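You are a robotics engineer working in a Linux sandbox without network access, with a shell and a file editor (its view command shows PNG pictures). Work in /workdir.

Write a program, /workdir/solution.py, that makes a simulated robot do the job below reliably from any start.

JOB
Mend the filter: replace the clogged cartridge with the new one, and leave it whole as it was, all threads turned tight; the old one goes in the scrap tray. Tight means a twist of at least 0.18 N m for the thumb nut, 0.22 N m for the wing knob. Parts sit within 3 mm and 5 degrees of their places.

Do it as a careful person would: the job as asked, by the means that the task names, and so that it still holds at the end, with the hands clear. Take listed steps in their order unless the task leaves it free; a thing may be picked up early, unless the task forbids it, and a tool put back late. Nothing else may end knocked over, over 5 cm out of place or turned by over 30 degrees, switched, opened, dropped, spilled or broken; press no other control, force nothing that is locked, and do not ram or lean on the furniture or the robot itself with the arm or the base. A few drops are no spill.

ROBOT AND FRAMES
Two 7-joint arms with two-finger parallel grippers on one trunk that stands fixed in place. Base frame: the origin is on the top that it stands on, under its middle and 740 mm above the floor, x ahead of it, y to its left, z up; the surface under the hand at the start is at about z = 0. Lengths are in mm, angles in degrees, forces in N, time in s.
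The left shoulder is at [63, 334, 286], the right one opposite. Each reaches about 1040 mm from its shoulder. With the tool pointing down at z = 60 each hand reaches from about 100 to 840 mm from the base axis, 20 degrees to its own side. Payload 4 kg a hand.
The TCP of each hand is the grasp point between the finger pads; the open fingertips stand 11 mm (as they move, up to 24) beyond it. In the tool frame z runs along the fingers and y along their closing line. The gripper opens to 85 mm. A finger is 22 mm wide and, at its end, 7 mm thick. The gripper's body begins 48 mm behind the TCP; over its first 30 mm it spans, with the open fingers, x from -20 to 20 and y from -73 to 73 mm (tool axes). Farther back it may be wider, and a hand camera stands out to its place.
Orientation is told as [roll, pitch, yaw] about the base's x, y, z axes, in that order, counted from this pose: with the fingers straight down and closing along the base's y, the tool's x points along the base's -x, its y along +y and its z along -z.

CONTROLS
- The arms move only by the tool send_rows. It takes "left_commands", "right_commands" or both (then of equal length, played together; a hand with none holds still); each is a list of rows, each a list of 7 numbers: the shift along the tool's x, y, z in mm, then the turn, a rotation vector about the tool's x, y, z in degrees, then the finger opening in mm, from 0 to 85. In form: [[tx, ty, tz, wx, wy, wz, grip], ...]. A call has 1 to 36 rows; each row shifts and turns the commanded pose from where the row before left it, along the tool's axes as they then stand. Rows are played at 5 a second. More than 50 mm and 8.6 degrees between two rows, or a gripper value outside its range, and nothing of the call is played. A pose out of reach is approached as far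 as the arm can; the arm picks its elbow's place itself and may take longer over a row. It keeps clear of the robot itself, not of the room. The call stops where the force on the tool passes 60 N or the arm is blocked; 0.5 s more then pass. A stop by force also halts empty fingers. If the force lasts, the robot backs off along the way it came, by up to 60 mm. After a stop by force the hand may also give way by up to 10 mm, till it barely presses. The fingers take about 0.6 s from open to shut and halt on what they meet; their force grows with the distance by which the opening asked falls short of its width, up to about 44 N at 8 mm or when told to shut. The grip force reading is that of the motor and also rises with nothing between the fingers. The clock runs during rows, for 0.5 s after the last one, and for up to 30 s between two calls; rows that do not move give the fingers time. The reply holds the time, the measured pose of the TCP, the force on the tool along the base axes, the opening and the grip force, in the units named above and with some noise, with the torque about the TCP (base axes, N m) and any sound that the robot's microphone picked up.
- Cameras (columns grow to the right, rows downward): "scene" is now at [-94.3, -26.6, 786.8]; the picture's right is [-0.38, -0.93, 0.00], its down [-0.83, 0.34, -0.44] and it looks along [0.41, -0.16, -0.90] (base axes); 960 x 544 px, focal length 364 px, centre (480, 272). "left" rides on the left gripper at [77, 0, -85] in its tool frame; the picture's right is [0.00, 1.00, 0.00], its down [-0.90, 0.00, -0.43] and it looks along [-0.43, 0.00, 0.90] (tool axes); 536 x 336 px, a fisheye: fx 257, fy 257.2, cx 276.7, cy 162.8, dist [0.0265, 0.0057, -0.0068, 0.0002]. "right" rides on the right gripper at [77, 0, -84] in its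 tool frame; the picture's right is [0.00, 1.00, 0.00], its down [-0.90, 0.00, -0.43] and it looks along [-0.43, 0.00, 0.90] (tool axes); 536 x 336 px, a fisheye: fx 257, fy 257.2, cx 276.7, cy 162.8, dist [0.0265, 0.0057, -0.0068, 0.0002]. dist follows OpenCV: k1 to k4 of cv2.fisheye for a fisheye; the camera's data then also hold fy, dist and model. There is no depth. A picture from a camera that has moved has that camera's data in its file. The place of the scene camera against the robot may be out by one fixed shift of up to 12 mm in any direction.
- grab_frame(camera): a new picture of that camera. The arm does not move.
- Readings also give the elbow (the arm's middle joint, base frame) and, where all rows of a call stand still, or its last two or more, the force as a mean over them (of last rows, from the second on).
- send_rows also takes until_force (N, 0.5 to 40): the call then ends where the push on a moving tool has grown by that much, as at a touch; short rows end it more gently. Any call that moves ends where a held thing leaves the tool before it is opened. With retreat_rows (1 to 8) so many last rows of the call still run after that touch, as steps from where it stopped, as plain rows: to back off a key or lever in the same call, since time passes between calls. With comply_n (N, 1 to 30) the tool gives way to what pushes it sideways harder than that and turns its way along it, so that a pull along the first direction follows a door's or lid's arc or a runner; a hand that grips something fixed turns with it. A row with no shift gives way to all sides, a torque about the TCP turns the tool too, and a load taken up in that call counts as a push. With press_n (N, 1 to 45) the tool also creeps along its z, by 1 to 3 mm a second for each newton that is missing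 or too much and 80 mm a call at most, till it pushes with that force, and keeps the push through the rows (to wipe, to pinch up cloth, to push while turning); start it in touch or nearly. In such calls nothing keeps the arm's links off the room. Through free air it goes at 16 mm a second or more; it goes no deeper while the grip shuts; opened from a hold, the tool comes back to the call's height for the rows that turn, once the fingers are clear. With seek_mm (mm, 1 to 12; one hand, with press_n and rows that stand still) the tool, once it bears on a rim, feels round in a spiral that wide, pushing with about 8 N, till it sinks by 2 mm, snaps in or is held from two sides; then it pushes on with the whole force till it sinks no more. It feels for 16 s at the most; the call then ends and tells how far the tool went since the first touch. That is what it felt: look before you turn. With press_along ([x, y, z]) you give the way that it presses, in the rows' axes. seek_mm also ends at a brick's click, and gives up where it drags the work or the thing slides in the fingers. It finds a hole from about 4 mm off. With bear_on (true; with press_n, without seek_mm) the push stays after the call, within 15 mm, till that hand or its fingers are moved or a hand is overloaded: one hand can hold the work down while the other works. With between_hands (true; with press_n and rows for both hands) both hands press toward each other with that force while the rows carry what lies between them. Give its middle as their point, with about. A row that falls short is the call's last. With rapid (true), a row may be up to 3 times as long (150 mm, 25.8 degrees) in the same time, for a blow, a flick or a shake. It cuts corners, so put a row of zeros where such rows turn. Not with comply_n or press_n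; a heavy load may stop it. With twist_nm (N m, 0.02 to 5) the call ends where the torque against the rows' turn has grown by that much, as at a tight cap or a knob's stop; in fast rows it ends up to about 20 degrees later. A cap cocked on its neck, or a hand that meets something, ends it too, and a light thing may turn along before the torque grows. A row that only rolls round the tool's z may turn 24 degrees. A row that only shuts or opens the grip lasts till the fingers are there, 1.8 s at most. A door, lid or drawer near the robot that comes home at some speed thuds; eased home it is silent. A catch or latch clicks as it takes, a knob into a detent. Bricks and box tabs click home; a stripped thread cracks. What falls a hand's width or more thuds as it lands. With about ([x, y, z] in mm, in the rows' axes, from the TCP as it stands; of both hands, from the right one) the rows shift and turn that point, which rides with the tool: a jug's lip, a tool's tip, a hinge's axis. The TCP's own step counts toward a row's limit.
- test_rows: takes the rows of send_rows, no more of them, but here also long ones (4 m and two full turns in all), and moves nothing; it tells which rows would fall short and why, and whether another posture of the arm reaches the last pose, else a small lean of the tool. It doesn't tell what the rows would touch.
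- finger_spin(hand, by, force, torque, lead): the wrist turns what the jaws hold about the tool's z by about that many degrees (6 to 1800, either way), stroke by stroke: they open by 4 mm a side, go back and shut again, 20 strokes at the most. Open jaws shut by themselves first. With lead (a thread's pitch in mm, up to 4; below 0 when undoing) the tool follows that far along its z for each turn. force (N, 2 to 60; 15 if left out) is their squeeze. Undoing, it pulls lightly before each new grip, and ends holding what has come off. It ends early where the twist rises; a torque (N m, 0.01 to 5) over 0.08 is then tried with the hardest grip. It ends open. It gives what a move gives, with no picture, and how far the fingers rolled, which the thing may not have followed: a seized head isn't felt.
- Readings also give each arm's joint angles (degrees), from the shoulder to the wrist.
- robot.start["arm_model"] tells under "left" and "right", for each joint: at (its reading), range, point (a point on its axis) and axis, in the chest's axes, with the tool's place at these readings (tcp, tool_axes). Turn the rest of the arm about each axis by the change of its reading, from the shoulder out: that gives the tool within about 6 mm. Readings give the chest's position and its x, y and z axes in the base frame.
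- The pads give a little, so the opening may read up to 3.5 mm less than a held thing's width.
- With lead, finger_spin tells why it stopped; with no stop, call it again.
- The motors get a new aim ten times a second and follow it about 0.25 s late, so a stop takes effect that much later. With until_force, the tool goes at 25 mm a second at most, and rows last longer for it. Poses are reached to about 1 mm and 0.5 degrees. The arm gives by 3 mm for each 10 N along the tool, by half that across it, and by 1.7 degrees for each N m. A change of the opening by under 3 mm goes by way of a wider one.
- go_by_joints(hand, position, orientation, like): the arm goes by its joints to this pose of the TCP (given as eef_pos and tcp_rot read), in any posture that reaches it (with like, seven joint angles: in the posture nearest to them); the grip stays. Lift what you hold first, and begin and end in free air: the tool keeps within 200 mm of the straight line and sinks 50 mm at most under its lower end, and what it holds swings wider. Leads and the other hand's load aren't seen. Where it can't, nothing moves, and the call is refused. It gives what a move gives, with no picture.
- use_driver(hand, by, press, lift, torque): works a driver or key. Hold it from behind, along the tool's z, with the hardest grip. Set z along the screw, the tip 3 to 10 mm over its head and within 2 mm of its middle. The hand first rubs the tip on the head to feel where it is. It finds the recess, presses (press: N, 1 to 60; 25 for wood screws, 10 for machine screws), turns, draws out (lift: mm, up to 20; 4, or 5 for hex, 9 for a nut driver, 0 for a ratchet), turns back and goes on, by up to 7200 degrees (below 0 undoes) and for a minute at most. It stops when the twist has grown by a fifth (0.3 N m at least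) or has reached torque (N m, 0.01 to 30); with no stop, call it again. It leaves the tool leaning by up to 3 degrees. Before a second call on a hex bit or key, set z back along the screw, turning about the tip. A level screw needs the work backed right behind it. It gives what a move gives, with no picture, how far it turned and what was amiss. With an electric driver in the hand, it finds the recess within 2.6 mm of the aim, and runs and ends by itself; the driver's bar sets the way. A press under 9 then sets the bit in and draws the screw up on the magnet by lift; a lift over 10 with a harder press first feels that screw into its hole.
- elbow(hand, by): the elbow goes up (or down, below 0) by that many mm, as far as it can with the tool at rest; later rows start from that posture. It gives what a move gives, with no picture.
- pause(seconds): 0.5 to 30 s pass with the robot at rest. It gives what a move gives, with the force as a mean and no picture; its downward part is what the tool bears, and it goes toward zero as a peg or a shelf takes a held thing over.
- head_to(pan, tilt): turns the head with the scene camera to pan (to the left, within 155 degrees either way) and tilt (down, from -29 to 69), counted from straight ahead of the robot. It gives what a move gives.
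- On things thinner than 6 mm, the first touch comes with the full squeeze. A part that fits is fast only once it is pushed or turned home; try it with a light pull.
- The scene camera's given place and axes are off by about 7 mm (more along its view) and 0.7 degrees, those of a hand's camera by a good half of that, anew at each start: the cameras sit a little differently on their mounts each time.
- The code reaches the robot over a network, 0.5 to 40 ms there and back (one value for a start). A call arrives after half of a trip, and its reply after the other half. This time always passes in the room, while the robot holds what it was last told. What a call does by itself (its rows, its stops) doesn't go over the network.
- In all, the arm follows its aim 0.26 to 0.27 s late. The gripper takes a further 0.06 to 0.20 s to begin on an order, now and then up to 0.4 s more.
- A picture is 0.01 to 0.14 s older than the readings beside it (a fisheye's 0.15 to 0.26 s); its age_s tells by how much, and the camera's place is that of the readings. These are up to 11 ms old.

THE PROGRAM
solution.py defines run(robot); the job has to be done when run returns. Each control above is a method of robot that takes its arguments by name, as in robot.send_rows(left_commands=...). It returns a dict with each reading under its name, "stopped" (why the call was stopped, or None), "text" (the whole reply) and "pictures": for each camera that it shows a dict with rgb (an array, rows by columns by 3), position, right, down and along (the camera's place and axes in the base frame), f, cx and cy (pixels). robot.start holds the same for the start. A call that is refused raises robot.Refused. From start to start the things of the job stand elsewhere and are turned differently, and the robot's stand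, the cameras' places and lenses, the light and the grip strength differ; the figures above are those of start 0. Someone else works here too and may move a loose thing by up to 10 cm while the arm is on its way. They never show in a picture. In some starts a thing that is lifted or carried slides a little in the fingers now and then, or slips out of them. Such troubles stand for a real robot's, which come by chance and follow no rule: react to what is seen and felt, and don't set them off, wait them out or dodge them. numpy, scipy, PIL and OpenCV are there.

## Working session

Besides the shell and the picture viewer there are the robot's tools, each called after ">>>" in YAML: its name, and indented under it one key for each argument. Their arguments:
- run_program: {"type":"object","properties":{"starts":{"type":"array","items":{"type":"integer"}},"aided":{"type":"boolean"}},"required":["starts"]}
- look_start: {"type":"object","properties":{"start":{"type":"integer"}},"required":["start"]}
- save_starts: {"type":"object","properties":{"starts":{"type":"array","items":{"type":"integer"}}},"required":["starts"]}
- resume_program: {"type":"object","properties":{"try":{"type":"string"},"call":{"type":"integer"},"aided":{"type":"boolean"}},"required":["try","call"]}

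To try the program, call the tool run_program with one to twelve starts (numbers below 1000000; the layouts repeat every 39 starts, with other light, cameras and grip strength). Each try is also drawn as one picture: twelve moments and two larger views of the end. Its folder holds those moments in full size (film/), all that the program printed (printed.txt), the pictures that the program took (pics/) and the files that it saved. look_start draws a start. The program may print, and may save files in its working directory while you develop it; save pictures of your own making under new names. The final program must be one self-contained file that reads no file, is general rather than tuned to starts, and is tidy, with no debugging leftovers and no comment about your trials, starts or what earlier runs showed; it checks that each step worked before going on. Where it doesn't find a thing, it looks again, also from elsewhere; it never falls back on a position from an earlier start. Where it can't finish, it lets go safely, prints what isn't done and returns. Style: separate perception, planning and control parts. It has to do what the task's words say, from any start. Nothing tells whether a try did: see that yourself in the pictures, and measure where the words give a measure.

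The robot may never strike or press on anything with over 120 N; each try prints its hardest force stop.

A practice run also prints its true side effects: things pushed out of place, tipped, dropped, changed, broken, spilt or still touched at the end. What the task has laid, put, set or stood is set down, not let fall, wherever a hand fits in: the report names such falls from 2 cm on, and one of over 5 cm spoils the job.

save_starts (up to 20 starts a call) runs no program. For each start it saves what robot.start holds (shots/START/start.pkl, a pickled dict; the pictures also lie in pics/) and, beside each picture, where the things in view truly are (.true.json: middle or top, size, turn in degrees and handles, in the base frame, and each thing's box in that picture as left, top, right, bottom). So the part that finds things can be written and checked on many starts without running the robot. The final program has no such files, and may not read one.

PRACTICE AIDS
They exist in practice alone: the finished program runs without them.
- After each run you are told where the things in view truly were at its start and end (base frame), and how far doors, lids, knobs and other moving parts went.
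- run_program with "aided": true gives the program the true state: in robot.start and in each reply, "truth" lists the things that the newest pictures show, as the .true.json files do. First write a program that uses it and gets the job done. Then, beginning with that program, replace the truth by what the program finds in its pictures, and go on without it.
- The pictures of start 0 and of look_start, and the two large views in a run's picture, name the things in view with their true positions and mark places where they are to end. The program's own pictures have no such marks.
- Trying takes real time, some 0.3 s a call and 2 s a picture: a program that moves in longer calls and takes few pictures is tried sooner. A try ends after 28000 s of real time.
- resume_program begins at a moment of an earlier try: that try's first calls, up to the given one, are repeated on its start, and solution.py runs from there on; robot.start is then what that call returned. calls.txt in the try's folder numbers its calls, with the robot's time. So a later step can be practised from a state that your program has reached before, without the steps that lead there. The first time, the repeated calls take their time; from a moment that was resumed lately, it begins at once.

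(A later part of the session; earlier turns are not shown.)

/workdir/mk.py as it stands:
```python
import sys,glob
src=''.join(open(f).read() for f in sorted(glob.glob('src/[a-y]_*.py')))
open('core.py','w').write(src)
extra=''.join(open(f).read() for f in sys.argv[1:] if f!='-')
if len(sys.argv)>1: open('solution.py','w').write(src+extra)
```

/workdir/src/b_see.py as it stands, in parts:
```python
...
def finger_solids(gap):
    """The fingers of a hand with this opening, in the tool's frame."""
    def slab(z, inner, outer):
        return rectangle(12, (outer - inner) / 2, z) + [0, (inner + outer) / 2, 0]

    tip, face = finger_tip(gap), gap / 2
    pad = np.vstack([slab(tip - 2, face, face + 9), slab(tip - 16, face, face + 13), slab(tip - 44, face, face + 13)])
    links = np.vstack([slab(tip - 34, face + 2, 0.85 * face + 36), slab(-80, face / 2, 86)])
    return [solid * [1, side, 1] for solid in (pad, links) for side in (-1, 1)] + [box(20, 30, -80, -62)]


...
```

```bash
cd /workdir && cat src/d_control.py | head -420
```

```text
# ======================================================================================
# Control
# ======================================================================================

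class Link:
    """The robot, and the newest of each of its readings."""

    def __init__(self, robot):
        self.robot, self.reading = robot, dict(robot.start)

    def call(self, control, **arguments):
        reply = getattr(self.robot, control)(**arguments)
        self.reading.update(reply)
        return reply


class Hand:
    """Moves one arm and its fingers. Rows count from the commanded pose, which `aim` keeps track of."""

    STEP, TURN, ROLL, ROWS = 40.0, 7.5, 22.5, 36

    def __init__(self, link, side):
        self.link, self.side = link, side
        self.kinematics = Kinematics(link.reading, side)
        self.aim = self.place
        self.opening = 85.0
        self.holding = None
        self.held = None    # the place of the held part in the tool's frame

    def _read(self, name):
        return np.array(self.link.reading[f"{self.side}_{name}"], float)

    position = property(lambda self: self._read("eef_pos"))
    force = property(lambda self: self._read("contact_force"))
    torque = property(lambda self: self._read("wrist_torque"))
    joints = property(lambda self: self._read("joint angles"))
    gap = property(lambda self: float(self._read("finger_gap")))
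    place = property(lambda self: Place(self.position, turn("xyz", self._read("tcp_rot")) @ tool_axes(0, 0)))
    pose = property(lambda self: self.aim.tool_pose)

    def balls(self):
        return np.vstack([self.kinematics.balls(self.joints[None])[1][0], self.kinematics.base_balls()])

    def hold(self, part, place):
        self.holding, self.held = part, self.place.inverse @ place

    def hang(self, lean):
        """How far the held part, or a fingertip, is under the TCP at this lean."""
        points = np.vstack([self.held.put(self.holding.points), rectangle(11, 0, finger_tip(self.gap))])
        return -(points @ tool_axes(0, lean)[2]).min()

    def still(self, count=1):
        return [[0.0] * 6 + [self.opening]] * count

    def rows_through(self, poses):
        last, rows = self.aim, []
        for pose in poses:
            place = Place.of_tool(pose)
            spin = Rotation.from_matrix(last.axes.T @ place.axes).as_rotvec(degrees=True)
            rows.append([*map(float, (place.origin - last.origin) @ last.axes), *map(float, spin), self.opening])
            last = place
        return rows

    def roll_rows(self, yaw_by, rise=0.0, rate=ROLL):
        count = int(np.ceil(abs(yaw_by) / rate - 0.02))
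        return [[0.0, 0.0, float(-rise / count), 0.0, 0.0, float(-yaw_by / count), self.opening] for _ in range(count)]

    def grip_rows(self, opening):
        self.opening = float(opening)
        return self.still()

    def played(self, rows, stopped):
        """Moves the aim on by the rows; after a stop or a shortfall it begins anew where the tool is."""
        for row in rows:
            self.aim = self.aim.nudged(np.array(row[:6]))
        shift, angle = self.aim.apart(self.place)
        if stopped or shift > 7 or angle > 3.5:
            self.aim = self.place

    def send(self, rows, **limits):
        """Plays the rows; tells whether something stopped them."""
        stopped = self.link.call("send_rows", **{f"{self.side}_commands": rows}, **limits)["stopped"]
        self.played(rows, stopped or "press_n" in limits)
        if self.holding and ("left the tool" in (stopped or "") or self.gap < 8):
            part, self.holding = self.holding, None
            raise Lost(f"the {part.name} slipped from the fingers")
        return bool(stopped)

    def path(self, waypoints, step, angle=TURN):
        """Poses from here through the waypoints."""
        here = self.pose
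        here[3] = waypoints[0][3] + wrap(here[3] - waypoints[0][3])
        return densify(np.array([here, *waypoints]), step, angle)

    def follow(self, waypoints, step=STEP):
        """Goes through free air, and slows down at the end."""
        poses = self.path(waypoints, step)
        if len(poses) > 1:
            poses = np.vstack([poses[:-1], poses[-1] + np.outer([0.4, 0.12, 0], poses[-2] - poses[-1])])
        for _ in range(len(poses) // self.ROWS + 4):
            if self.send(self.rows_through(poses[:self.ROWS])):
                raise Trouble(f"the {self.side} arm was stopped on its way")
            last, poses = poses[:self.ROWS][-1], poses[self.ROWS:]
            if np.abs(wrap(self.pose - last)).max() > 0.5:
                poses = np.vstack([self.path([last], step / 2, self.TURN / 2), poses])
            elif not len(poses):
                return
        raise Trouble(f"the {self.side} arm fell short of its aim")

    def settle(self, pose, within=0.6):
        """In free air: goes to the pose, and takes up what the move leaves over."""
        goal = Place.of_tool(pose)
        if max(goal.apart(self.aim)) > 0.3:
            self.send(self.rows_through(self.path([pose], 8, 4)))
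        for _ in range(3):
            shift, angle = goal.apart(self.place)
            if shift < within and angle < max(within, 0.8):
                return
            self.aim = self.place
            self.send(self.rows_through(self.path([pose], 8, 4)))

    def feel(self, pose, force):
        """Goes slowly to the pose; tells whether it met something on the way."""
        poses = self.path([pose], 4)
        return any(self.send(self.rows_through(poses[first:first + self.ROWS]), until_force=force)
                   for first in range(0, len(poses), self.ROWS))

    def seek_down(self, width):
        """Feels round for the hole under the held part, and pushes it in."""
        self.send(self.still(4), press_n=8, seek_mm=width, press_along=[float(value) for value in -self.aim.axes[2]])

    def grip(self, opening):
        self.holding = None
        self.send(self.grip_rows(opening))

    def raise_elbow(self):
        if abs(self.kinematics.elbow_swing(self.joints[None])[0]) > 80 and abs(self.joints[6]) < 130:
            self.link.call("elbow", hand=self.side, by=400)


class Eyes:
    """Takes pictures, with the cameras' errors taken out and the robot masked."""

    def __init__(self, link, hands):
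        self.link, self.hands = link, hands
        self.mount = np.zeros(6)

    def _grab(self, camera):
        return self.link.call("grab_frame", camera=camera)["pictures"][camera]

    def scene(self):
        view = View(self._grab("scene"))
        balls = np.vstack([stand_balls(), *(hand.balls() for hand in self.hands)])
        return Picture(view, view.behind(balls + [0, 0, 0, 8]))

    def from_hand(self, hand):
        self.link.call("pause", seconds=0.5)
        view = View(self._grab(hand.side), self.mount)
        others = [other.balls() for other in self.hands if other is not hand]
        hidden = view.behind(np.vstack([stand_balls(), hand.kinematics.base_balls(), *others]))
        hidden |= view.covered(finger_solids(hand.gap), hand.place, 2)
        if hand.holding:
            hidden |= view.covered(hand.holding.solids, hand.place @ hand.held, 8)
        return Picture(view, hidden | view.beyond_lens())


class Job:
    """Takes the filter apart, swaps the cartridge and builds it up again."""

    REST = (380.0, 320.0, 450.0)
    TRAVEL = 190.0
    MOVES = 24                      # at the most, for one step of the job
    CLOSE_LOOK = (-48, 0, 176)      # points of the tool's frame that its camera sees well
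    WIDE_LOOK = (25, 0, 300)

    def __init__(self, robot):
        self.link = Link(robot)
        self.hands = [Hand(self.link, side) for side in ("left", "right")]
        self.eyes = Eyes(self.link, self.hands)
        self.world = World()
        self.hand = self.planner = None
        self.failed_poses = []

    def steps(self):
        world = self.world
        return [("find the filter", self.survey),
                ("take off the wing knob", lambda: self.bring(KNOB, self.park, world.is_parked)),
                ("take off the bowl", lambda: self.bring(BOWL, self.park, world.is_parked)),
                ("take off the thumb nut", lambda: self.bring(NUT, self.park, world.is_parked)),
                ("put the clogged cartridge in the scrap tray", lambda: self.bring(OLD, self.scrap, world.is_scrapped)),
                ("fit the new cartridge", lambda: self.bring(NEW, self.put_on, world.is_fitted)),
                ("turn the thumb nut tight", lambda: self.bring(NUT, self.put_on, world.is_fitted)),
                ("fit the bowl", lambda: self.bring(BOWL, self.put_on, world.is_fitted)),
                ("turn the wing knob tight", lambda: self.bring(KNOB, self.put_on, world.is_fitted)),
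                ("draw back", self.draw_back)]

    def bring(self, part, put, is_done):
        """Does what comes next for the part, wherever it has got to, till it is where it belongs."""
        hand, world = self.hand, self.world
        for _ in range(self.MOVES):
            try:
                if hand.holding:
                    put(part)
                elif part not in world.places:
                    self.search(part)
                    if not (is_done(part) or world.on_rod(part)):
                        self.recover(part)
                elif is_done(part):
                    return
                elif world.on_rod(part):
                    self.take_off(part)
                else:
                    self.pick_up(part)
            except Lost as loss:
                print(f"  {loss}")
                world.lose(part, hand.position[:2])
                hand.grip(part.opening)
                self.rise(self.TRAVEL, 20)
        raise Trouble(f"the {part.name} could not be brought to its place")

    def let_go(self):
        """After a failure: sets down what is held and takes the hand away."""
        if self.hand.holding:
            self.park(self.hand.holding)
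        self.hand.grip(max(self.hand.opening, min(self.hand.gap + 12, 85)))
        self.draw_back()

    # ---- getting about ----

    def planner_for(self, hand):
        others = [other.balls() for other in self.hands if other is not hand]
        return Planner(hand.kinematics, self.world, np.vstack([stand_balls(), *others]))

    def travel_height(self):
        """At this height, what the hand holds clears the rod at any lean."""
        hand = self.hand
        hangs = [hand.hang(lean) for lean in range(-45, 91, 15)] if hand.holding else [0.0]
        return max(self.TRAVEL, ROD_TOP + 15 + max(hangs))

    def go_over(self, ends, hover=0.0, without=(), penalties=None):
        """Brings the hand to the height `hover` over the best of the end poses, and gives that end."""
        hand = self.hand
        penalties = 8 * np.abs(ends[:, 4] - ends[0, 4]) if penalties is None else penalties
        for failed in self.failed_poses:
            alike = np.abs(np.c_[ends[:, :3] - failed[:3], wrap(ends[:, 3:] - failed[3:])]) < [20, 20, 20, 25, 12]
            penalties = penalties + 400 * alike.all(1)
        hand.raise_elbow()
        route, cost = self.planner.route(hand.joints, hand.pose, ends, self.travel_height(), without, penalties)
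        print(f"  route to {np.round(route[-1])} cost {cost:.0f}")
        if cost > Planner.UNFIT:
            raise NoWay("there is no safe way for the arm")
        hover = raised(route[-1], max(hover, route[-1, 2]))
        hand.follow([*route[:-1], hover])
        hand.settle(hover, 1.5)
        return route[-1]

    def rise(self, z, step=Hand.STEP):
        if self.hand.position[2] < z:
            self.hand.follow([raised(self.hand.pose, z)], step)

    def way_to_rest(self, hand, planner):
        goal = np.array(self.REST) * [1, np.sign(hand.kinematics.shoulder[1]), 1]
        return planner.route(hand.joints, hand.pose, approaches(hand.pose, goal), 340)[0]

    def rest_both(self):
        paths = [hand.path(self.way_to_rest(hand, Planner(hand.kinematics, self.world, stand_balls())), Hand.STEP)
                 for hand in self.hands]
        for first in range(0, max(map(len, paths)), Hand.ROWS):
            indices = np.arange(first, min(first + Hand.ROWS, max(map(len, paths))))
            rows = {f"{hand.side}_commands": hand.rows_through(path[np.minimum(indices, len(path) - 1)])
                    for hand, path in zip(self.hands, paths)}
            if self.link.call("send_rows", **rows)["stopped"]:
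                raise Trouble("the arms were stopped on their way up")
            for hand in self.hands:
                hand.played(rows[f"{hand.side}_commands"], False)

    def draw_back(self):
        self.rise(self.TRAVEL + 40)
        self.hand.follow(self.way_to_rest(self.hand, self.planner))

    # ---- finding things ----

    def survey(self):
        """Finds the filter, the tray and the new cartridge, and chooses the arm that does the job."""
        world = self.world
        self.rest_both()
        for pan in (0, 45, -45, 90, -90):
            self.link.call("head_to", pan=pan, tilt=60)
            scene = self.eyes.scene()
            found = scene.find_filter()
            if found:
                break
        else:
            raise Trouble("the filter is nowhere in sight")
        self.note_filter(found, found.yaw)
        self.map_table(scene)
        self.hand = min(self.hands, key=lambda hand: self.planner_for(hand).job_cost(hand.joints, hand.pose))
        self.planner = self.planner_for(self.hand)
        self.calibrate()
        scene.view.position += world.filter.origin - found.origin
        self.map_table(scene)
        if TRAY not in world.places:
            self.find_tray()
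        if NEW not in world.places:
            self.search(NEW)
        world.table = TableMap(scene, world.things(), world.filter.xy)

    def note_filter(self, place, knob_yaw):
        self.world.filter = place
        self.world.places = {part: Place.upright(place.xy, part.seat, knob_yaw) for part in (OLD, NUT, BOWL, KNOB)}

    def map_table(self, scene):
        world = self.world
        world.table = None
        for part in (TRAY, NEW):
            finder = Finder(part, [scene], world.things())
            fits = finder.ranked(finder.guesses(world.may_rest_at), Finder.ON_TABLE, 0.4)
            print(f"  scene: {part.name}", [(place.xy.round(), round(score, 2)) for place, score in fits])
            if fits:
                world.places[part] = fits[0][0]
        world.table = TableMap(scene, world.things(), world.filter.xy)

    def calibrate(self):
        """Looks at the filter from several sides, which gives its axis and the hand camera's error."""
        hand = self.hand
        pose = self.go_over(approaches(hand.pose, [*self.world.filter.xy, 195]), 270, (FILTER,))
        pictures = [self.eyes.from_hand(hand)]
        guess = pictures[0].find_filter() or self.world.filter
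        hand.follow([np.r_[guess.xy, pose[2:]]])
        end = self.planner.stroke_end(hand.joints, hand.pose, 1)
        for yaw_by in (end - hand.pose[3], -180, 90):
            hand.send(hand.roll_rows(yaw_by) + hand.still())
            pictures.append(self.eyes.from_hand(hand))
        self.go_over(approaches(hand.pose, [*guess.xy, 190], (OLD.lean,)), without=(FILTER,))
        pictures.append(self.eyes.from_hand(hand))
        place, knob, self.eyes.mount, quality = calibrate(pictures, guess)
        print(f"  filter {place.xy.round(2)} knob {knob.yaw:.1f} mount {self.eyes.mount.round(2)} {quality:.2f}")
        if quality < 0.4:
            raise Trouble("the filter could not be made out from close by")
        self.note_filter(place, knob.yaw)

    def look(self, part, within):
        """Looks for a part that should stand on the table under the hand. If it does not, it is lost."""
        world = self.world
        thought = Place.upright(world.places[part].xy, 0.0, world.places[part].yaw)
        finder = Finder(part, [self.eyes.from_hand(self.hand)], world.things(part))
        guesses = finder.guesses(lambda point: np.linalg.norm(point - thought.origin) < within)
        fits = finder.ranked([thought, *guesses], Finder.ON_TABLE, 0.0)
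        print(f"  hand: {part.name}", [(place.xy.round(1), round(score, 2)) for place, score in fits[:2]])
        if fits[0][1] < 0.55:
            return world.lose(part)
        world.places[part] = fits[0][0]
        return fits[0][0]

    def glances(self, centre):
        """Wide pictures of a spot, and then of the table all round it."""
        hand = self.hand
        ring_spots = centre + 250 * heading(np.arange(0, 360, 60.0))
        for spot in [centre, *ring_spots[self.world.table.open_radius(ring_spots) > -60]]:
            try:
                self.go_over(approaches(hand.pose, [*spot, 20], (OLD.lean, 20, 50), point=self.WIDE_LOOK))
            except NoWay:
                continue
            yield self.eyes.from_hand(hand)

    def find_tray(self):
        world = self.world
        thought = [world.places[TRAY]] if TRAY in world.places else []
        for picture in self.glances((thought or [world.filter])[0].xy):
            finder = Finder(TRAY, [picture], world.things(TRAY))
            fits = finder.ranked(thought + finder.guesses(world.may_rest_at), Finder.ON_TABLE, 0.0)
            print(f"  tray:", [(place.xy.round(1), round(score, 2)) for place, score in fits[:2]])
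            if fits and fits[0][1] > 0.5:
                world.places[TRAY] = fits[0][0]
                return
        raise Trouble("the scrap tray is nowhere in sight")

    def sightings(self, part):
        """Spots where a lost part may be: where it last was, then where wide pictures show its like."""
        world = self.world
        centre = world.last_known.get(part, world.filter.xy)
        yield centre
        for picture in self.glances(centre):
            finder = Finder(part, [picture], world.things(), alike_only=True)
            fits = finder.ranked(finder.guesses(world.may_rest_at, toppled=True), Finder.ANYHOW, 0.4)
            print(f"  glance: {part.name}", [(place.xy.round(), round(score, 2)) for place, score in fits[:4]])
            yield from (place.put(part.middle)[:2] for place, _ in fits[:6])
        yield world.filter.xy

    def search(self, part):
        self.hand.opening, inspected = 85.0, []
        for spot in self.sightings(part):
            if all(np.linalg.norm(spot - other) > 40 for other in inspected):
                inspected.append(spot)
                if self.inspect(part, spot):
                    return
        raise Trouble(f"the {part.name} is nowhere in sight")

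    def inspect(self, part, spot):
        """Looks at a spot from three sides; tells whether the part is there, and notes how it lies."""
        hand, world, pictures, yaws = self.hand, self.world, [], []
        for _ in range(3):
            ends = approaches(hand.pose, [*spot, 30], (0, 25, 45), point=self.CLOSE_LOOK)
            try:
                yaws.append(self.go_over(ends[(np.abs(wrap(ends[:, [3]] - yaws)) > 70).all(1)])[3])
            except NoWay:
                break
            pictures.append(self.eyes.from_hand(hand))
        if not pictures:
            return False
        fits = locate(part, pictures, spot, world.things(), world.may_rest_at)
        print(f"  inspect: {part.name}", [(place.put(part.middle).round(), round(place.tilt), round(score, 2)) for place, score in fits[:6]])
        if fits and fits[0][1] > 0.55:
            world.places[part] = fits[0][0]
        return part in world.places

    # ---- handling parts ----
```

```bash
cd /workdir && cat src/d_control.py | tail -n +421; echo ------; cat dev.py; echo -----; cat sab.py; echo -----; cat brk.py
```

```text
    def grasp(self, part, pose, place, widths):
        """Goes down round the part and shuts the fingers; tells whether they hold something that wide."""
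        hand, opening = self.hand, self.hand.opening
        blocked = hand.feel(pose, 10)
        if not blocked:
            hand.settle(pose)
        if hand.position[2] < pose[2] + 5:
            hand.grip(0)
            if widths[0] < hand.gap < widths[1]:
                hand.hold(part, place)
                del self.world.places[part]
                return True
        self.failed_poses.append(pose)
        hand.grip(opening)
        self.rise(self.TRAVEL, 20)
        self.world.lose(part)
        return False

    def lift(self):
        """Lifts the held part straight up, gently at first, and clear of the rod if it is near it."""
        hand = self.hand
        pose, name = hand.pose, hand.holding.name
        if hand.feel(raised(pose, pose[2] + 30), 18):
            raise Lost(f"the {name} is caught")
        if np.linalg.norm(pose[:2] - self.world.filter.xy) < 100:
            self.rise(ROD_TOP + 20 + hand.hang(pose[4]), 12)

    def pick_up(self, part):
        """Takes a part that stands on the table, after a look from above and one from close by."""
        hand, thought = self.hand, self.world.places[part]
        hand.opening = max(part.opening, 66.0)
        pose = self.go_over(usual_grasps(hand.pose, part, thought), max(125, part.grip + 60), (part,))

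        def aim(place, z):
            yaw = pose[3] + (wrap(place.yaw - pose[3], part.period) if part.period else 0.0)
            return np.array([*place.xy, z, yaw, part.lean])

        place = self.look(part, 150)
        if place is None or np.linalg.norm(place.xy - thought.xy) > 25:
            return
        near = aim(place, part.height + 28)
        hand.follow([raised(near, hand.pose[2]), near])
        hand.settle(near, 1.0)
        place = self.look(part, 12)
        if place and np.linalg.norm(place.xy - near[:2]) < 8:
            hand.opening = part.opening
            hand.settle(aim(place, near[2]))
            if self.grasp(part, aim(place, part.grip), place, (part.width - 4, part.width + 4)):
                self.rise(part.grip + 40, 15)

    def recover(self, part):
        """Takes a part that lies anyhow. Unless that gives the usual hold, it stands the part up."""
        hand, place = self.hand, self.world.places[part]
        ends, penalties, hand.opening = recovering_grasps(hand.pose, part, place)
        pose = self.go_over(ends, self.TRAVEL, (part,), penalties)
        near = raised(pose, pose[2] + 50)
        hand.follow([near], 25)
        hand.settle(near)
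        if self.grasp(part, pose, place, (10, 70)):
            self.lift()
            if place.tilt > 5 or pose[4] != part.lean:
                self.park(part, releasing_lean(part, righting_lean(place, pose)))

    def set_down(self, pose):
        """Lowers the held part till it bears, and lets go; tells whether it got down as far as the pose."""
        hand, part = self.hand, self.hand.holding
        hand.feel(raised(pose, pose[2] - 10), 4)
        arrived = hand.position[2] < pose[2] + 14
        if arrived:
            hand.grip(min(hand.gap + 14, 85))
        else:
            self.failed_poses.append(pose)
        self.rise(pose[2] + 45, 20)
        self.rise(part.height + 60)
        return arrived

    def park(self, part, lean=None):
        """Stands the held part on a bare spot of the table."""
        hand, lean = self.hand, part.lean if lean is None else lean
        for _ in range(4):
            ends = self.planner.parking(hand.joints, hand.pose, part, hand.hang(lean), lean, self.travel_height(),
                                        [pose[:2] for pose in self.failed_poses])
            pose = self.go_over(ends, hand.hang(lean) + 55)
            middle = (Place.of_tool(pose) @ hand.held).put(part.middle)
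            if self.set_down(pose):
                self.world.places[part] = Place.upright(middle, 0.0, pose[3])
                return
        raise Trouble(f"there is no bare spot for the {part.name}")

    def scrap(self, part):
        hand, world = self.hand, self.world
        self.find_tray()
        tray = world.places[TRAY]
        ends = approaches(hand.pose, [*tray.xy, TRAY_FLOOR + part.grip], TRAY_LEANS, tray.yaw, TRAY.period)
        pose = self.go_over(ends, TRAY.height + 50, (TRAY,))
        if self.set_down(raised(pose, TRAY_FLOOR + hand.hang(pose[4]))):
            self.find_tray()
            world.places[part] = Place.upright(pose, TRAY_FLOOR)
            if not world.is_scrapped(part):
                world.lose(part)

    def take_off(self, part):
        """Takes a part off the rod."""
        hand, world = self.hand, self.world
        place = Place.upright(world.filter.xy, max(world.places[part].z, part.seat), world.places[part].yaw)
        hand.opening = part.opening
        pose = self.go_over(usual_grasps(hand.pose, part, place), 180, (FILTER,))
        near = raised(pose, place.z + part.height + 26)
        hand.follow([near], 25)
        hand.settle(near)
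        if self.grasp(part, pose, place, (part.width - 4, part.width + 4)):
            world.tight.discard(part)
            if part.pitch:
                self.unscrew(part, place.z - part.seat)
            self.lift()

    def put_on(self, part):
        """Brings the held part over the rod and down to its place, and turns it tight if it has a thread."""
        hand, world = self.hand, self.world
        hang = hand.hang(part.lean)
        foot = hand.held.origin * [1, 0, 1]
        ends = approaches(hand.pose, [*world.filter.xy, part.seat + part.travel], (part.lean,), point=foot)
        pose = self.go_over(ends, ROD_TOP + 20 + hang, (FILTER,))
        near = raised(pose, part.entry + hang + 10)
        hand.follow([near], 15)
        hand.settle(near)
        hand.feel(raised(pose, pose[2] - 5), 5)
        print(f"  {part.name} stops {hand.position[2] - pose[2]:.1f} over its place")
        if hand.position[2] > pose[2] + 1.5:
            hand.seek_down(6)
            print(f"  {part.name} stops {hand.position[2] - pose[2]:.1f} over its place")
        proud = hand.position[2] - pose[2]
        if proud > 6.5:
            self.lift()
            self.park(part)
            return
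        sure = self.screw_on(part) if part.pitch else proud < 2.5
        hand.grip(part.opening)
        self.rise(180, 25)
        world.places[part] = Place.upright(world.filter.xy, part.seat, hand.pose[3])
        if not sure:
            world.lose(part)

    # ---- threads ----

    def regrip(self, part, risen, end, way):
        """Lets go, centres on the rod and goes back half a turn if need be.
        Gives the rows that grip again, and how far the stroke then has to go."""
        hand = self.hand
        hand.holding = None
        z = part.seat + part.grip + np.clip(risen, 0, part.travel)
        centred = np.array([*self.world.filter.xy, z, hand.pose[3], 0.0])
        to_go = wrap(way * (end - centred[3]) - 90) + 90
        back = Planner.STROKE if to_go < 70 else 0.0
        hand.send(hand.grip_rows(part.opening) + hand.rows_through([centred]) + hand.roll_rows(-way * back))
        hand.aim.origin += 0.7 * (hand.position - hand.aim.origin)
        centred[3] = hand.pose[3]
        return hand.rows_through([centred]) + hand.grip_rows(0), to_go + back

    def check_grip(self, part):
        if abs(self.hand.gap - part.width) > 5:
            raise Lost(f"the fingers do not hold the {part.name}")

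    def unscrew(self, part, risen):
        """Half turns with a light pull, till the part follows the pull."""
        hand = self.hand
        end = self.planner.stroke_end(hand.joints, hand.pose, 1)
        hand.holding, rows, to_go = None, [], max(end - hand.pose[3], 20.0)
        for _ in range(round(2 * part.travel / part.pitch) + 10):
            lead = part.pitch * to_go / 360
            risen += lead
            pull = 2.5 * min(to_go / 180, 1) if risen > 0.7 * part.travel else 0.0
            hand.send(rows + hand.roll_rows(to_go, lead + pull) + hand.still(3 if pull else 0))
            self.check_grip(part)
            print(f"  risen {risen:.2f} z {hand.position[2]} F {hand.force} gap {hand.gap}")
            if pull and hand.force[2] > -3 and not hand.feel(raised(hand.pose, hand.pose[2] + 7), 7):
                hand.hold(part, Place.upright(hand.position, hand.position[2] - part.grip, hand.pose[3]))
                return
            rows, to_go = self.regrip(part, risen, end, 1)
        raise Trouble(f"the {part.name} does not come off its thread")

    def screw_on(self, part):
        """Half turns down the thread till the twist rises; tells whether the part came home and is tight."""
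        hand, risen, jams = self.hand, part.travel, 0
        end = self.planner.stroke_end(hand.joints, hand.pose, -1)
        for _ in range(round(2 * part.travel / part.pitch) + 10):
            rows, to_go = self.regrip(part, risen, end, -1)
            yaw = hand.pose[3]
            rows += hand.roll_rows(-to_go, -part.pitch * to_go / 360 - 0.8, 12 if risen < part.pitch else Hand.ROLL)
            met = hand.send(rows, twist_nm=0.2)
            self.check_grip(part)
            risen -= part.pitch * (wrap(yaw - hand.pose[3] - 120) + 120) / 360
            print(f"  left {risen:.2f} z {hand.position[2]} F {hand.force} T {hand.torque} gap {hand.gap} {met}")
            if met and risen > 1.2 * part.pitch:
                jams += 1
                if jams == 3:
                    break
            elif met and self.tighten(part, end):
                self.world.tight.add(part)
                return True
        return False

    def tighten(self, part, end):
        """With a fresh grip, turns slowly on to twice the twist that is asked for."""
        hand = self.hand
        hand.send(self.regrip(part, 0.0, end, -1)[0])
        self.check_grip(part)
        yaw = hand.pose[3]
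        stopped = hand.send(hand.roll_rows(-66, 0, 2) + hand.still(3), twist_nm=2 * part.twist)
        print(f"  tight {stopped} after {wrap(yaw - hand.pose[3]):.0f} gap {hand.gap}", hand.torque)
        return stopped or abs(hand.torque[2]) > 1.5 * part.twist


def run(robot):
    job = Job(robot)
    steps = job.steps()
    for index, (name, step) in enumerate(steps):
        print(f"{name} ({job.link.reading['clock']:.0f} s)")
        try:
            step()
        except (Trouble, robot.Refused) as trouble:
            print(f"Stopped: {trouble}. Not done: {'; '.join(name for name, _ in steps[index:])}.")
            if job.hand:
                with contextlib.suppress(Trouble, robot.Refused):
                    job.let_go()
            return
------


# ---------------- development hooks (not part of the final program) ----------------
import pickle as _pk, time as _time, sys as _sys
import builtins as _b
np.set_printoptions(precision=1, suppress=True, linewidth=200, legacy='1.25')
_dbg = []
def print(*a):
    line = ' '.join(map(str, a)).replace('array', ''); _dbg.append(line)
    if line.startswith(('Stopped', 'real', '!')): _b.print(line[:200])
    if len(_dbg) % 20 == 0: open('debug.txt', 'w').write('\n'.join(_dbg) + '\n')
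_call = Link.call
_state = {'last': {}, 'n': 0, 'rel': None, 'job': None, 'log': [], 'inspect': 0}
_NAMES = {'bowl': 'filter bowl'}
def _dev_call(self, control, **arguments):
    reply = _call(self, control, **arguments)
    _state['n'] += 1
    job = _state['job']
    T = {t['name']: t for t in reply.get('truth', []) if 'centre' in t}
    held = job.hand.holding if job and job.hand else None
    if reply.get('stopped') and 'until_force' not in arguments and 'twist_nm' not in arguments or reply.get('heard') or 'out of reach' in reply.get('text', '') and control != 'elbow':
        print(f"    [call {_state['n']} {control}] stopped={str(reply.get('stopped'))[:150]} heard={reply.get('heard')}", [l[:120] for l in reply['text'].split('\n') if 'out of reach' in l])
    for name, t in T.items():
        old = _state['last'].get(name)
        if held and name == _NAMES.get(held.name, held.name):
            h = job.hand
            rel = h.place.inverse.put(t['centre']) - h.held.put(held.middle)
            if _state['rel'] is None or _state['rel'][0] != name or np.abs(rel - _state['rel'][1]).max() > 2:
                print(f"    [call {_state['n']} t={self.reading['clock']}] in hand {name}: off {rel.round(1)} tilt {t['tilt']} tcp z {h.position[2]} gap {h.gap}")
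                _state['rel'] = (name, rel)
        elif old and (np.linalg.norm(np.subtract(t['centre'], old['centre'])) > 8 or abs(t['tilt'] - old['tilt']) > 3):
            print(f"    [call {_state['n']} t={self.reading['clock']}] MOVED {name}: {old['centre']} -> {t['centre']} tilt {t['tilt']} yaw {t['yaw']}", job.hand.position if job.hand else '')
        _state['last'][name] = t
    if control == 'grab_frame':
        f = _sys._getframe(3)
        W = job.world
        _state['log'].append(dict(n=_state['n'], camera=arguments['camera'], pic=reply['pictures'][arguments['camera']],
            reading={k: v for k, v in self.reading.items() if k not in ('pictures', 'text', 'truth')}, truth=dict(_state['last']),
            held=held and held.name, mount=job.eyes.mount.copy(), where=f.f_code.co_name + '/' + f.f_back.f_code.co_name,
            spot=f.f_locals.get('spot'), things=W.filter and [(p.name, q.origin, q.axes) for p, q in W.things()],
            part=getattr(f.f_locals.get('part'), 'name', None), side=job.hand and job.hand.side))
    return reply
Link.call = _dev_call
_played = Hand.played
def _dev_played(self, rows, stopped):
    aim = self.aim
    for row in rows:
        aim = aim.nudged(np.array(row[:6]))
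    shift, angle = aim.apart(self.place)
    if not stopped and (shift > 7 or angle > 3.5):
        print(f"    [call {_state['n']}] {self.side} off aim {shift:.1f} mm {angle:.1f} deg, {len(rows)} rows, q {self.joints}")
    _played(self, rows, stopped)
Hand.played = _dev_played
_init = Job.__init__
def _dev_init(self, robot):
    _init(self, robot); _state['job'] = self
    _state['last'].update({t['name']: t for t in robot.start.get('truth', []) if 'centre' in t})
    _state['rng'] = np.random.default_rng(int(abs(robot.start['pictures']['scene']['position'][0]) * 1000 + abs(robot.start['left_eef_pos'][0]) * 10))
Job.__init__ = _dev_init
_steps = Job.steps
def _dev_steps(self):
    def wrap_step(index, step):
        def go():
            _state['step'] = index
            if self.hand:
                W = self.world
                _pk.dump(dict(n=_state['n'], side=self.hand.side, mount=self.eyes.mount, filter=(W.filter.origin, W.filter.axes), table=W.table.__dict__,
                    tight=[p.name for p in W.tight], places={p.name: (q.origin, q.axes) for p, q in W.places.items()}, opening=self.hand.opening, last=_state['last']), open(f'state{index}.pkl', 'wb'))
                print(f'    [state{index} saved after call {_state["n"]}]')
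            step()
        return go
    steps = [(name, wrap_step(i, step)) for i, (name, step) in enumerate(_steps(self))]
    if RESUME:
        S = _pk.load(open(f'/workdir/runs/{RESUME[0]}/state{RESUME[1]}.pkl', 'rb')); W = self.world
        P = {p.name: p for p in (KNOB, BOWL, NUT, OLD, NEW, TRAY)}
        self.hand = self.hands[S['side'] == 'right']; self.hand.opening = S['opening']
        self.eyes.mount = S['mount']
        W.filter = Place(*S['filter']); W.table = TableMap.__new__(TableMap); W.table.__dict__.update(S['table'])
        W.tight = {P[n] for n in S['tight']}; W.places = {P[n]: Place(*q) for n, q in S['places'].items()}
        self.planner = self.planner_for(self.hand); _state['n'] = S['n']; _state['last'].update(S['last'])
        steps = steps[RESUME[1]:RESUME[2]]
    return steps
Job.steps = _dev_steps
RESUME = None
_run = run
def run(robot):
    t = _time.time()
    try:
        _run(robot)
    finally:
        _pk.dump(_state['log'], open('log.pkl', 'wb'))
        print('real time', round(_time.time() - t), 'calls', _state['n'], 'clock', _state['job'].link.reading['clock'], 'slips', sum('slipped' in l for l in _dbg), 'seeks', sum('it sank' in l for l in _dbg))
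        open('debug.txt', 'w').write('\n'.join(_dbg) + '\n')
-----

# deliberate test drops: each part once, on its way back (the old cartridge on its way out)
_dropped = set()
def _sabotaged(method):
    def wrapper(self, part, *a):
        rng, hand = _state['rng'], self.hand
        if part not in _dropped and not a and part in SAB_PARTS:
            _dropped.add(part)
            mode = rng.choice(SAB_MODES)
            if mode == 'topple':
                lean = part.lean + rng.choice([70, 80]) * (1 if part.lean == 0 else -1)
                if part is NUT or part is KNOB: lean = rng.choice([85, 100])
                z = max(hand.hang(lean) + rng.uniform(10, 40), 60 + 90 * (lean > 90))
                ends = self.planner.parking(hand.joints, hand.pose, part, z, lean, self.travel_height(), [])
                try: self.go_over(ends)
                except NoWay: pass
            else:
                xy = self.world.filter.xy + heading(rng.uniform(0, 360)) * (rng.uniform(0, 12) if mode == 'rod' else rng.uniform(20, 110))
                self.go_over(approaches(hand.pose, [*xy, self.travel_height()], (part.lean,)))
            print(f'! test drop {part.name} {mode} from {hand.pose.round()}')
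            hand.grip(85); hand.send(hand.still(4)); hand.grip(85)
            self.rise(self.TRAVEL)
            raise Lost('test drop')
        return method(self, part, *a)
    return wrapper
Job.put_on = _sabotaged(Job.put_on); Job.scrap = _sabotaged(Job.scrap)
SAB_PARTS = (OLD, NEW, NUT, BOWL, KNOB); SAB_MODES = ['topple', 'topple', 'near', 'rod']
-----

# breakaway torque, as found and as left
def _breakaway(self, part, label):
    hand = self.hand; out = []
    for _ in range(14):
        hand.send(hand.roll_rows(2, 0, 2) + hand.still(2)); out.append(round(float(hand.torque[2]), 2))
    t = _state['last'].get(part.name, {})
    print(f'! {label} {part.name}', out, t.get('yaw'))
_unscrew = Job.unscrew
def _dev_unscrew(self, part, risen):
    if risen < 0.1: _breakaway(self, part, 'found')
    _unscrew(self, part, risen)
Job.unscrew = _dev_unscrew
_tighten = Job.tighten; _tested = set()
def _dev_tighten(self, part, end):
    done = _tighten(self, part, end)
    if done and part not in _tested:
        _tested.add(part)
        self.hand.send(self.regrip(part, 0.0, end, -1)[0]); _breakaway(self, part, 'left')
        return False
    return done
Job.tighten = _dev_tighten
```

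```bash
cd /workdir && sed -i 's/box(20, 30, -80, -62)/box(20, 30, -80, -55)/' src/b_see.py && python3 mk.py dev.py brk.py && python3 -c "import solution"
```

```text
(no output)
```

>>> run_program:
  starts: [0,1,3,4,6,25]
  aided: true

```text
start 0: the program ran to its end; ended at 788 s after 370 calls; force stops 0; side effects: none; picture: runs/029_start0/film.png
truly, at the start (base frame, mm): new cartridge middle [389.0, -147.0, 20.0], turned -105.0 degrees; filter bowl middle [215.0, 0.0, 72.0], turned -90.0 degrees; thumb nut middle [215.0, 0.0, 84.0], turned -90.0 degrees; wing knob middle [215.0, 0.0, 128.0], turned -90.0 degrees; clogged cartridge middle [215.0, 0.0, 55.0], turned -90.0 degrees; scrap tray top [270.0, -320.0, 4.0], turned -90.0 degrees; leaflet middle [579.0, -115.0, 133.0], turned -89.0 degrees; scrap tray middle [270.0, -320.0, 20.0], turned -90.0 degrees
truly, at the end (base frame, mm): new cartridge middle [215.0, 0.0, 55.0], turned -45.0 degrees; filter bowl middle [215.0, 0.0, 72.0], turned -91.0 degrees; thumb nut middle [215.0, 0.0, 84.0], turned -135.0 degrees; wing knob middle [215.0, 0.0, 128.0], turned -114.0 degrees; clogged cartridge middle [269.0, -319.0, 24.0], turned -41.0 degrees; scrap tray top [270.0, -320.0, 4.0], turned -90.0 degrees
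! found wing knob [0.0, -0.07, -0.07, -0.03, -0.07, -0.06, -0.05, -0.01, -0.03, 0.0, 0.04, 0.05, 0.01, -0.04] -62.0
! found thumb nut [0.05, 0.14, 0.18, -0.18, -0.1, 0.01, -0.12, -0.12, 0.07, 0.0, -0.06, 0.01, 0.01, -0.02] -71.0
! left thumb nut [-0.51, -0.36, -0.25, -0.1, -0.22, -0.14, -0.16, 0.04, -0.09, -0.01, 0.0, 0.0, 0.02, 0.0] -108.0
! left wing knob [-0.15, -0.16, -0.23, -0.17, -0.25, -0.06, -0.15, -0.35, -0.17, -0.29, -0.29, -0.01, -0.21, -0.05] -89.0
real time 1249 calls 370 clock 787.7 slips 0 seeks 1

start 1: the program ran to its end; ended at 846 s after 378 calls; force stops 0; side effects: none; picture: runs/029_start1/film.png
truly, at the start (base frame, mm): new cartridge middle [139.0, -63.0, 20.0], turned -36.0 degrees; filter bowl middle [215.0, 100.0, 72.0], turned -90.0 degrees; thumb nut middle [215.0, 100.0, 84.0], turned -90.0 degrees; wing knob middle [215.0, 100.0, 128.0], turned -90.0 degrees; clogged cartridge middle [215.0, 100.0, 55.0], turned -90.0 degrees; scrap tray top [270.0, -220.0, 4.0], turned -90.0 degrees; leaflet middle [528.0, 110.0, 133.0], turned -92.0 degrees; scrap tray middle [270.0, -220.0, 20.0], turned -90.0 degrees
truly, at the end (base frame, mm): new cartridge middle [216.0, 100.0, 55.0], turned -85.0 degrees; filter bowl middle [215.0, 100.0, 72.0], turned -99.0 degrees; thumb nut middle [215.0, 100.0, 84.0], turned 143.0 degrees; wing knob middle [215.0, 100.0, 128.0], turned -131.0 degrees; clogged cartridge middle [269.0, -218.0, 24.0], turned -44.0 degrees; scrap tray top [270.0, -220.0, 4.0], turned -90.0 degrees; leaflet middle [528.0, 110.0, 133.0], turned -92.0 degrees
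! found wing knob [-0.08, -0.05, -0.05, -0.05, -0.05, 0.0, -0.04, 0.02, -0.05, 0.01, -0.01, -0.02, -0.02, 0.03] -63.0
! found thumb nut [-0.18, -0.15, -0.07, -0.04, 0.06, 0.01, 0.06, 0.01, 0.02, 0.05, -0.04, 0.0, -0.03, -0.01] -62.0
! left thumb nut [-0.36, -0.28, -0.27, -0.19, -0.05, -0.1, -0.05, -0.07, -0.08, 0.01, -0.02, 0.01, 0.01, 0.02] 169.0
! left wing knob [-0.03, -0.13, -0.14, -0.22, -0.19, -0.19, -0.21, -0.12, -0.2, -0.25, -0.13, -0.1, -0.05, -0.12] -129.0
real time 1330 calls 378 clock 846.3 slips 1 seeks 0

start 3: the program ran to its end; ended at 615 s after 348 calls; force stops 0; side effects: none; picture: runs/029_start3/film.png
truly, at the start (base frame, mm): new cartridge middle [114.0, -84.0, 20.0], turned 131.0 degrees; filter bowl middle [165.0, 50.0, 72.0], turned -90.0 degrees; thumb nut middle [165.0, 50.0, 84.0], turned -90.0 degrees; wing knob middle [165.0, 50.0, 128.0], turned -90.0 degrees; clogged cartridge middle [165.0, 50.0, 55.0], turned -90.0 degrees; scrap tray top [220.0, -270.0, 4.0], turned -90.0 degrees; leaflet middle [517.0, -69.0, 133.0], turned -99.0 degrees
truly, at the end (base frame, mm): new cartridge middle [114.0, -84.0, 20.0], turned 131.0 degrees; filter bowl middle [287.0, -95.0, 44.0], turned -105.0 degrees; thumb nut middle [292.0, 28.0, 10.0], turned -161.0 degrees; wing knob middle [306.0, 103.0, 12.0], turned -54.0 degrees; clogged cartridge middle [165.0, 50.0, 55.0], turned -90.0 degrees; scrap tray top [220.0, -270.0, 4.0], turned -90.0 degrees
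! found wing knob [-0.08, -0.05, -0.06, 0.03, -0.06, -0.08, -0.05, -0.03, -0.03, -0.04, -0.05, -0.01, -0.02, -0.04] -62.0
! found thumb nut [-0.19, -0.09, -0.12, -0.01, -0.07, -0.02, 0.01, 0.01, 0.02, 0.01, -0.03, -0.01, 0.0, -0.05] -58.0
Stopped: the thumb nut could not be brought to its place. Not done: take off the thumb nut; put the clogged cartridge in the scrap tray; fit the new cartridge; turn the thumb nut tight; fit the bowl; 
real time 954 calls 348 clock 614.9 slips 0 seeks 0

start 4: the program ran to its end; ended at 783 s after 368 calls; force stops 0; side effects: none; picture: runs/029_start4/film.png
truly, at the start (base frame, mm): new cartridge middle [162.0, -46.0, 20.0], turned -128.0 degrees; filter bowl middle [165.0, 100.0, 72.0], turned -90.0 degrees; thumb nut middle [165.0, 100.0, 84.0], turned -90.0 degrees; wing knob middle [165.0, 100.0, 128.0], turned -90.0 degrees; clogged cartridge middle [165.0, 100.0, 55.0], turned -90.0 degrees; scrap tray top [220.0, -220.0, 4.0], turned -90.0 degrees; leaflet middle [586.0, 111.0, 133.0], turned -89.0 degrees; scrap tray middle [220.0, -220.0, 20.0], turned -90.0 degrees
truly, at the end (base frame, mm): new cartridge middle [165.0, 101.0, 55.0], turned -99.0 degrees; filter bowl middle [165.0, 101.0, 72.0], turned -60.0 degrees; thumb nut middle [165.0, 100.0, 84.0], turned -70.0 degrees; wing knob middle [165.0, 100.0, 128.0], turned -150.0 degrees; clogged cartridge middle [219.0, -217.0, 24.0], turned 34.0 degrees; scrap tray top [220.0, -220.0, 4.0], turned -90.0 degrees
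! found wing knob [-0.04, -0.05, -0.01, -0.08, -0.07, -0.07, 0.0, -0.04, -0.01, 0.0, -0.05, -0.04, -0.01, 0.01] -63.0
! found thumb nut [0.01, 0.08, 0.19, 0.11, -0.16, -0.11, -0.05, 0.07, -0.01, 0.0, -0.03, 0.03, -0.01, -0.01] -71.0
! left thumb nut [-0.22, -0.44, -0.33, -0.24, -0.21, -0.04, -0.18, -0.1, -0.11, -0.01, -0.08, 0.0, -0.01, -0.03] -45.0
! left wing knob [-0.16, -0.1, -0.18, -0.23, -0.18, -0.23, -0.26, -0.17, -0.14, -0.21, -0.14, -0.15, -0.08, -0.12] -148.0
real time 1213 calls 368 clock 783.2 slips 0 seeks 1

start 6: the program ran to its end; ended at 853 s after 406 calls; force stops 0; side effects: none; picture: runs/029_start6/film.png
truly, at the start (base frame, mm): new cartridge middle [659.0, 60.0, 20.0], turned -165.0 degrees; filter bowl middle [600.0, -85.0, 72.0], turned 0.0 degrees; thumb nut middle [600.0, -85.0, 84.0], turned 0.0 degrees; wing knob middle [600.0, -85.0, 128.0], turned 0.0 degrees; clogged cartridge middle [600.0, -85.0, 55.0], turned 0.0 degrees; scrap tray top [920.0, -30.0, 4.0], turned 0.0 degrees; leaflet middle [544.0, 310.0, 133.0], turned -16.0 degrees
truly, at the end (base frame, mm): new cartridge middle [599.0, -85.0, 55.0], turned -135.0 degrees; filter bowl middle [600.0, -85.0, 72.0], turned 3.0 degrees; thumb nut middle [600.0, -85.0, 84.0], turned 3.0 degrees; wing knob middle [600.0, -85.0, 128.0], turned -4.0 degrees; clogged cartridge middle [921.0, -32.0, 24.0], turned 18.0 degrees; scrap tray top [920.0, -30.0, 4.0], turned 0.0 degrees; leaflet middle [544.0, 310.0, 133.0], turned -16.0 degrees
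! found wing knob [-0.06, 0.03, -0.06, -0.05, -0.04, -0.08, -0.03, -0.03, -0.01, -0.01, -0.01, -0.01, -0.01, 0.05] 28.0
! found thumb nut [-0.07, -0.15, -0.16, -0.07, 0.02, -0.03, 0.03, 0.0, 0.0, 0.05, -0.04, -0.03, 0.01, -0.01] 27.0
! left thumb nut [-0.27, -0.3, -0.54, -0.33, -0.09, -0.08, -0.14, 0.03, -0.03, -0.02, -0.07, 0.07, 0.03, -0.02] 30.0
! left wing knob [-0.04, -0.08, -0.4, -0.27, -0.32, -0.21, -0.15, -0.23, -0.07, -0.13, -0.19, -0.2, -0.18, -0.16] 13.0
real time 1333 calls 406 clock 853.2 slips 1 seeks 0

start 25: the program ran to its end; ended at 434 s after 187 calls; force stops 0; side effects: none; picture: runs/029_start25/film.png
truly, at the start (base frame, mm): new cartridge middle [727.0, -98.0, 20.0], turned 33.0 degrees; filter bowl middle [600.0, -85.0, 72.0], turned 0.0 degrees; thumb nut middle [600.0, -85.0, 84.0], turned 0.0 degrees; wing knob middle [600.0, -85.0, 128.0], turned 0.0 degrees; clogged cartridge middle [600.0, -85.0, 55.0], turned 0.0 degrees; scrap tray top [866.0, -68.0, 4.0], turned 171.0 degrees
truly, at the end (base frame, mm): new cartridge middle [727.0, -98.0, 20.0], turned 33.0 degrees; filter bowl middle [403.0, -157.0, 44.0], turned -26.0 degrees; thumb nut middle [453.0, 34.0, 10.0], turned 48.0 degrees; wing knob middle [623.0, 63.0, 12.0], turned 6.0 degrees; clogged cartridge middle [868.0, -68.0, 24.0], turned -5.0 degrees; scrap tray top [866.0, -68.0, 4.0], turned 171.0 degrees
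! found wing knob [-0.03, -0.03, -0.04, -0.09, -0.02, -0.04, 0.01, 0.01, 0.0, 0.03, -0.03, -0.06, 0.01, -0.05] 27.0
! found thumb nut [-0.11, -0.09, -0.09, -0.05, 0.01, 0.0, -0.05, 0.03, -0.02, 0.01, 0.03, 0.05, -0.04, -0.01] 27.0
Stopped: there is no safe way for the arm. Not done: fit the new cartridge; turn the thumb nut tight; fit the bowl; turn the wing knob tight; draw back.
real time 713 calls 187 clock 434.3 slips 0 seeks 0
```

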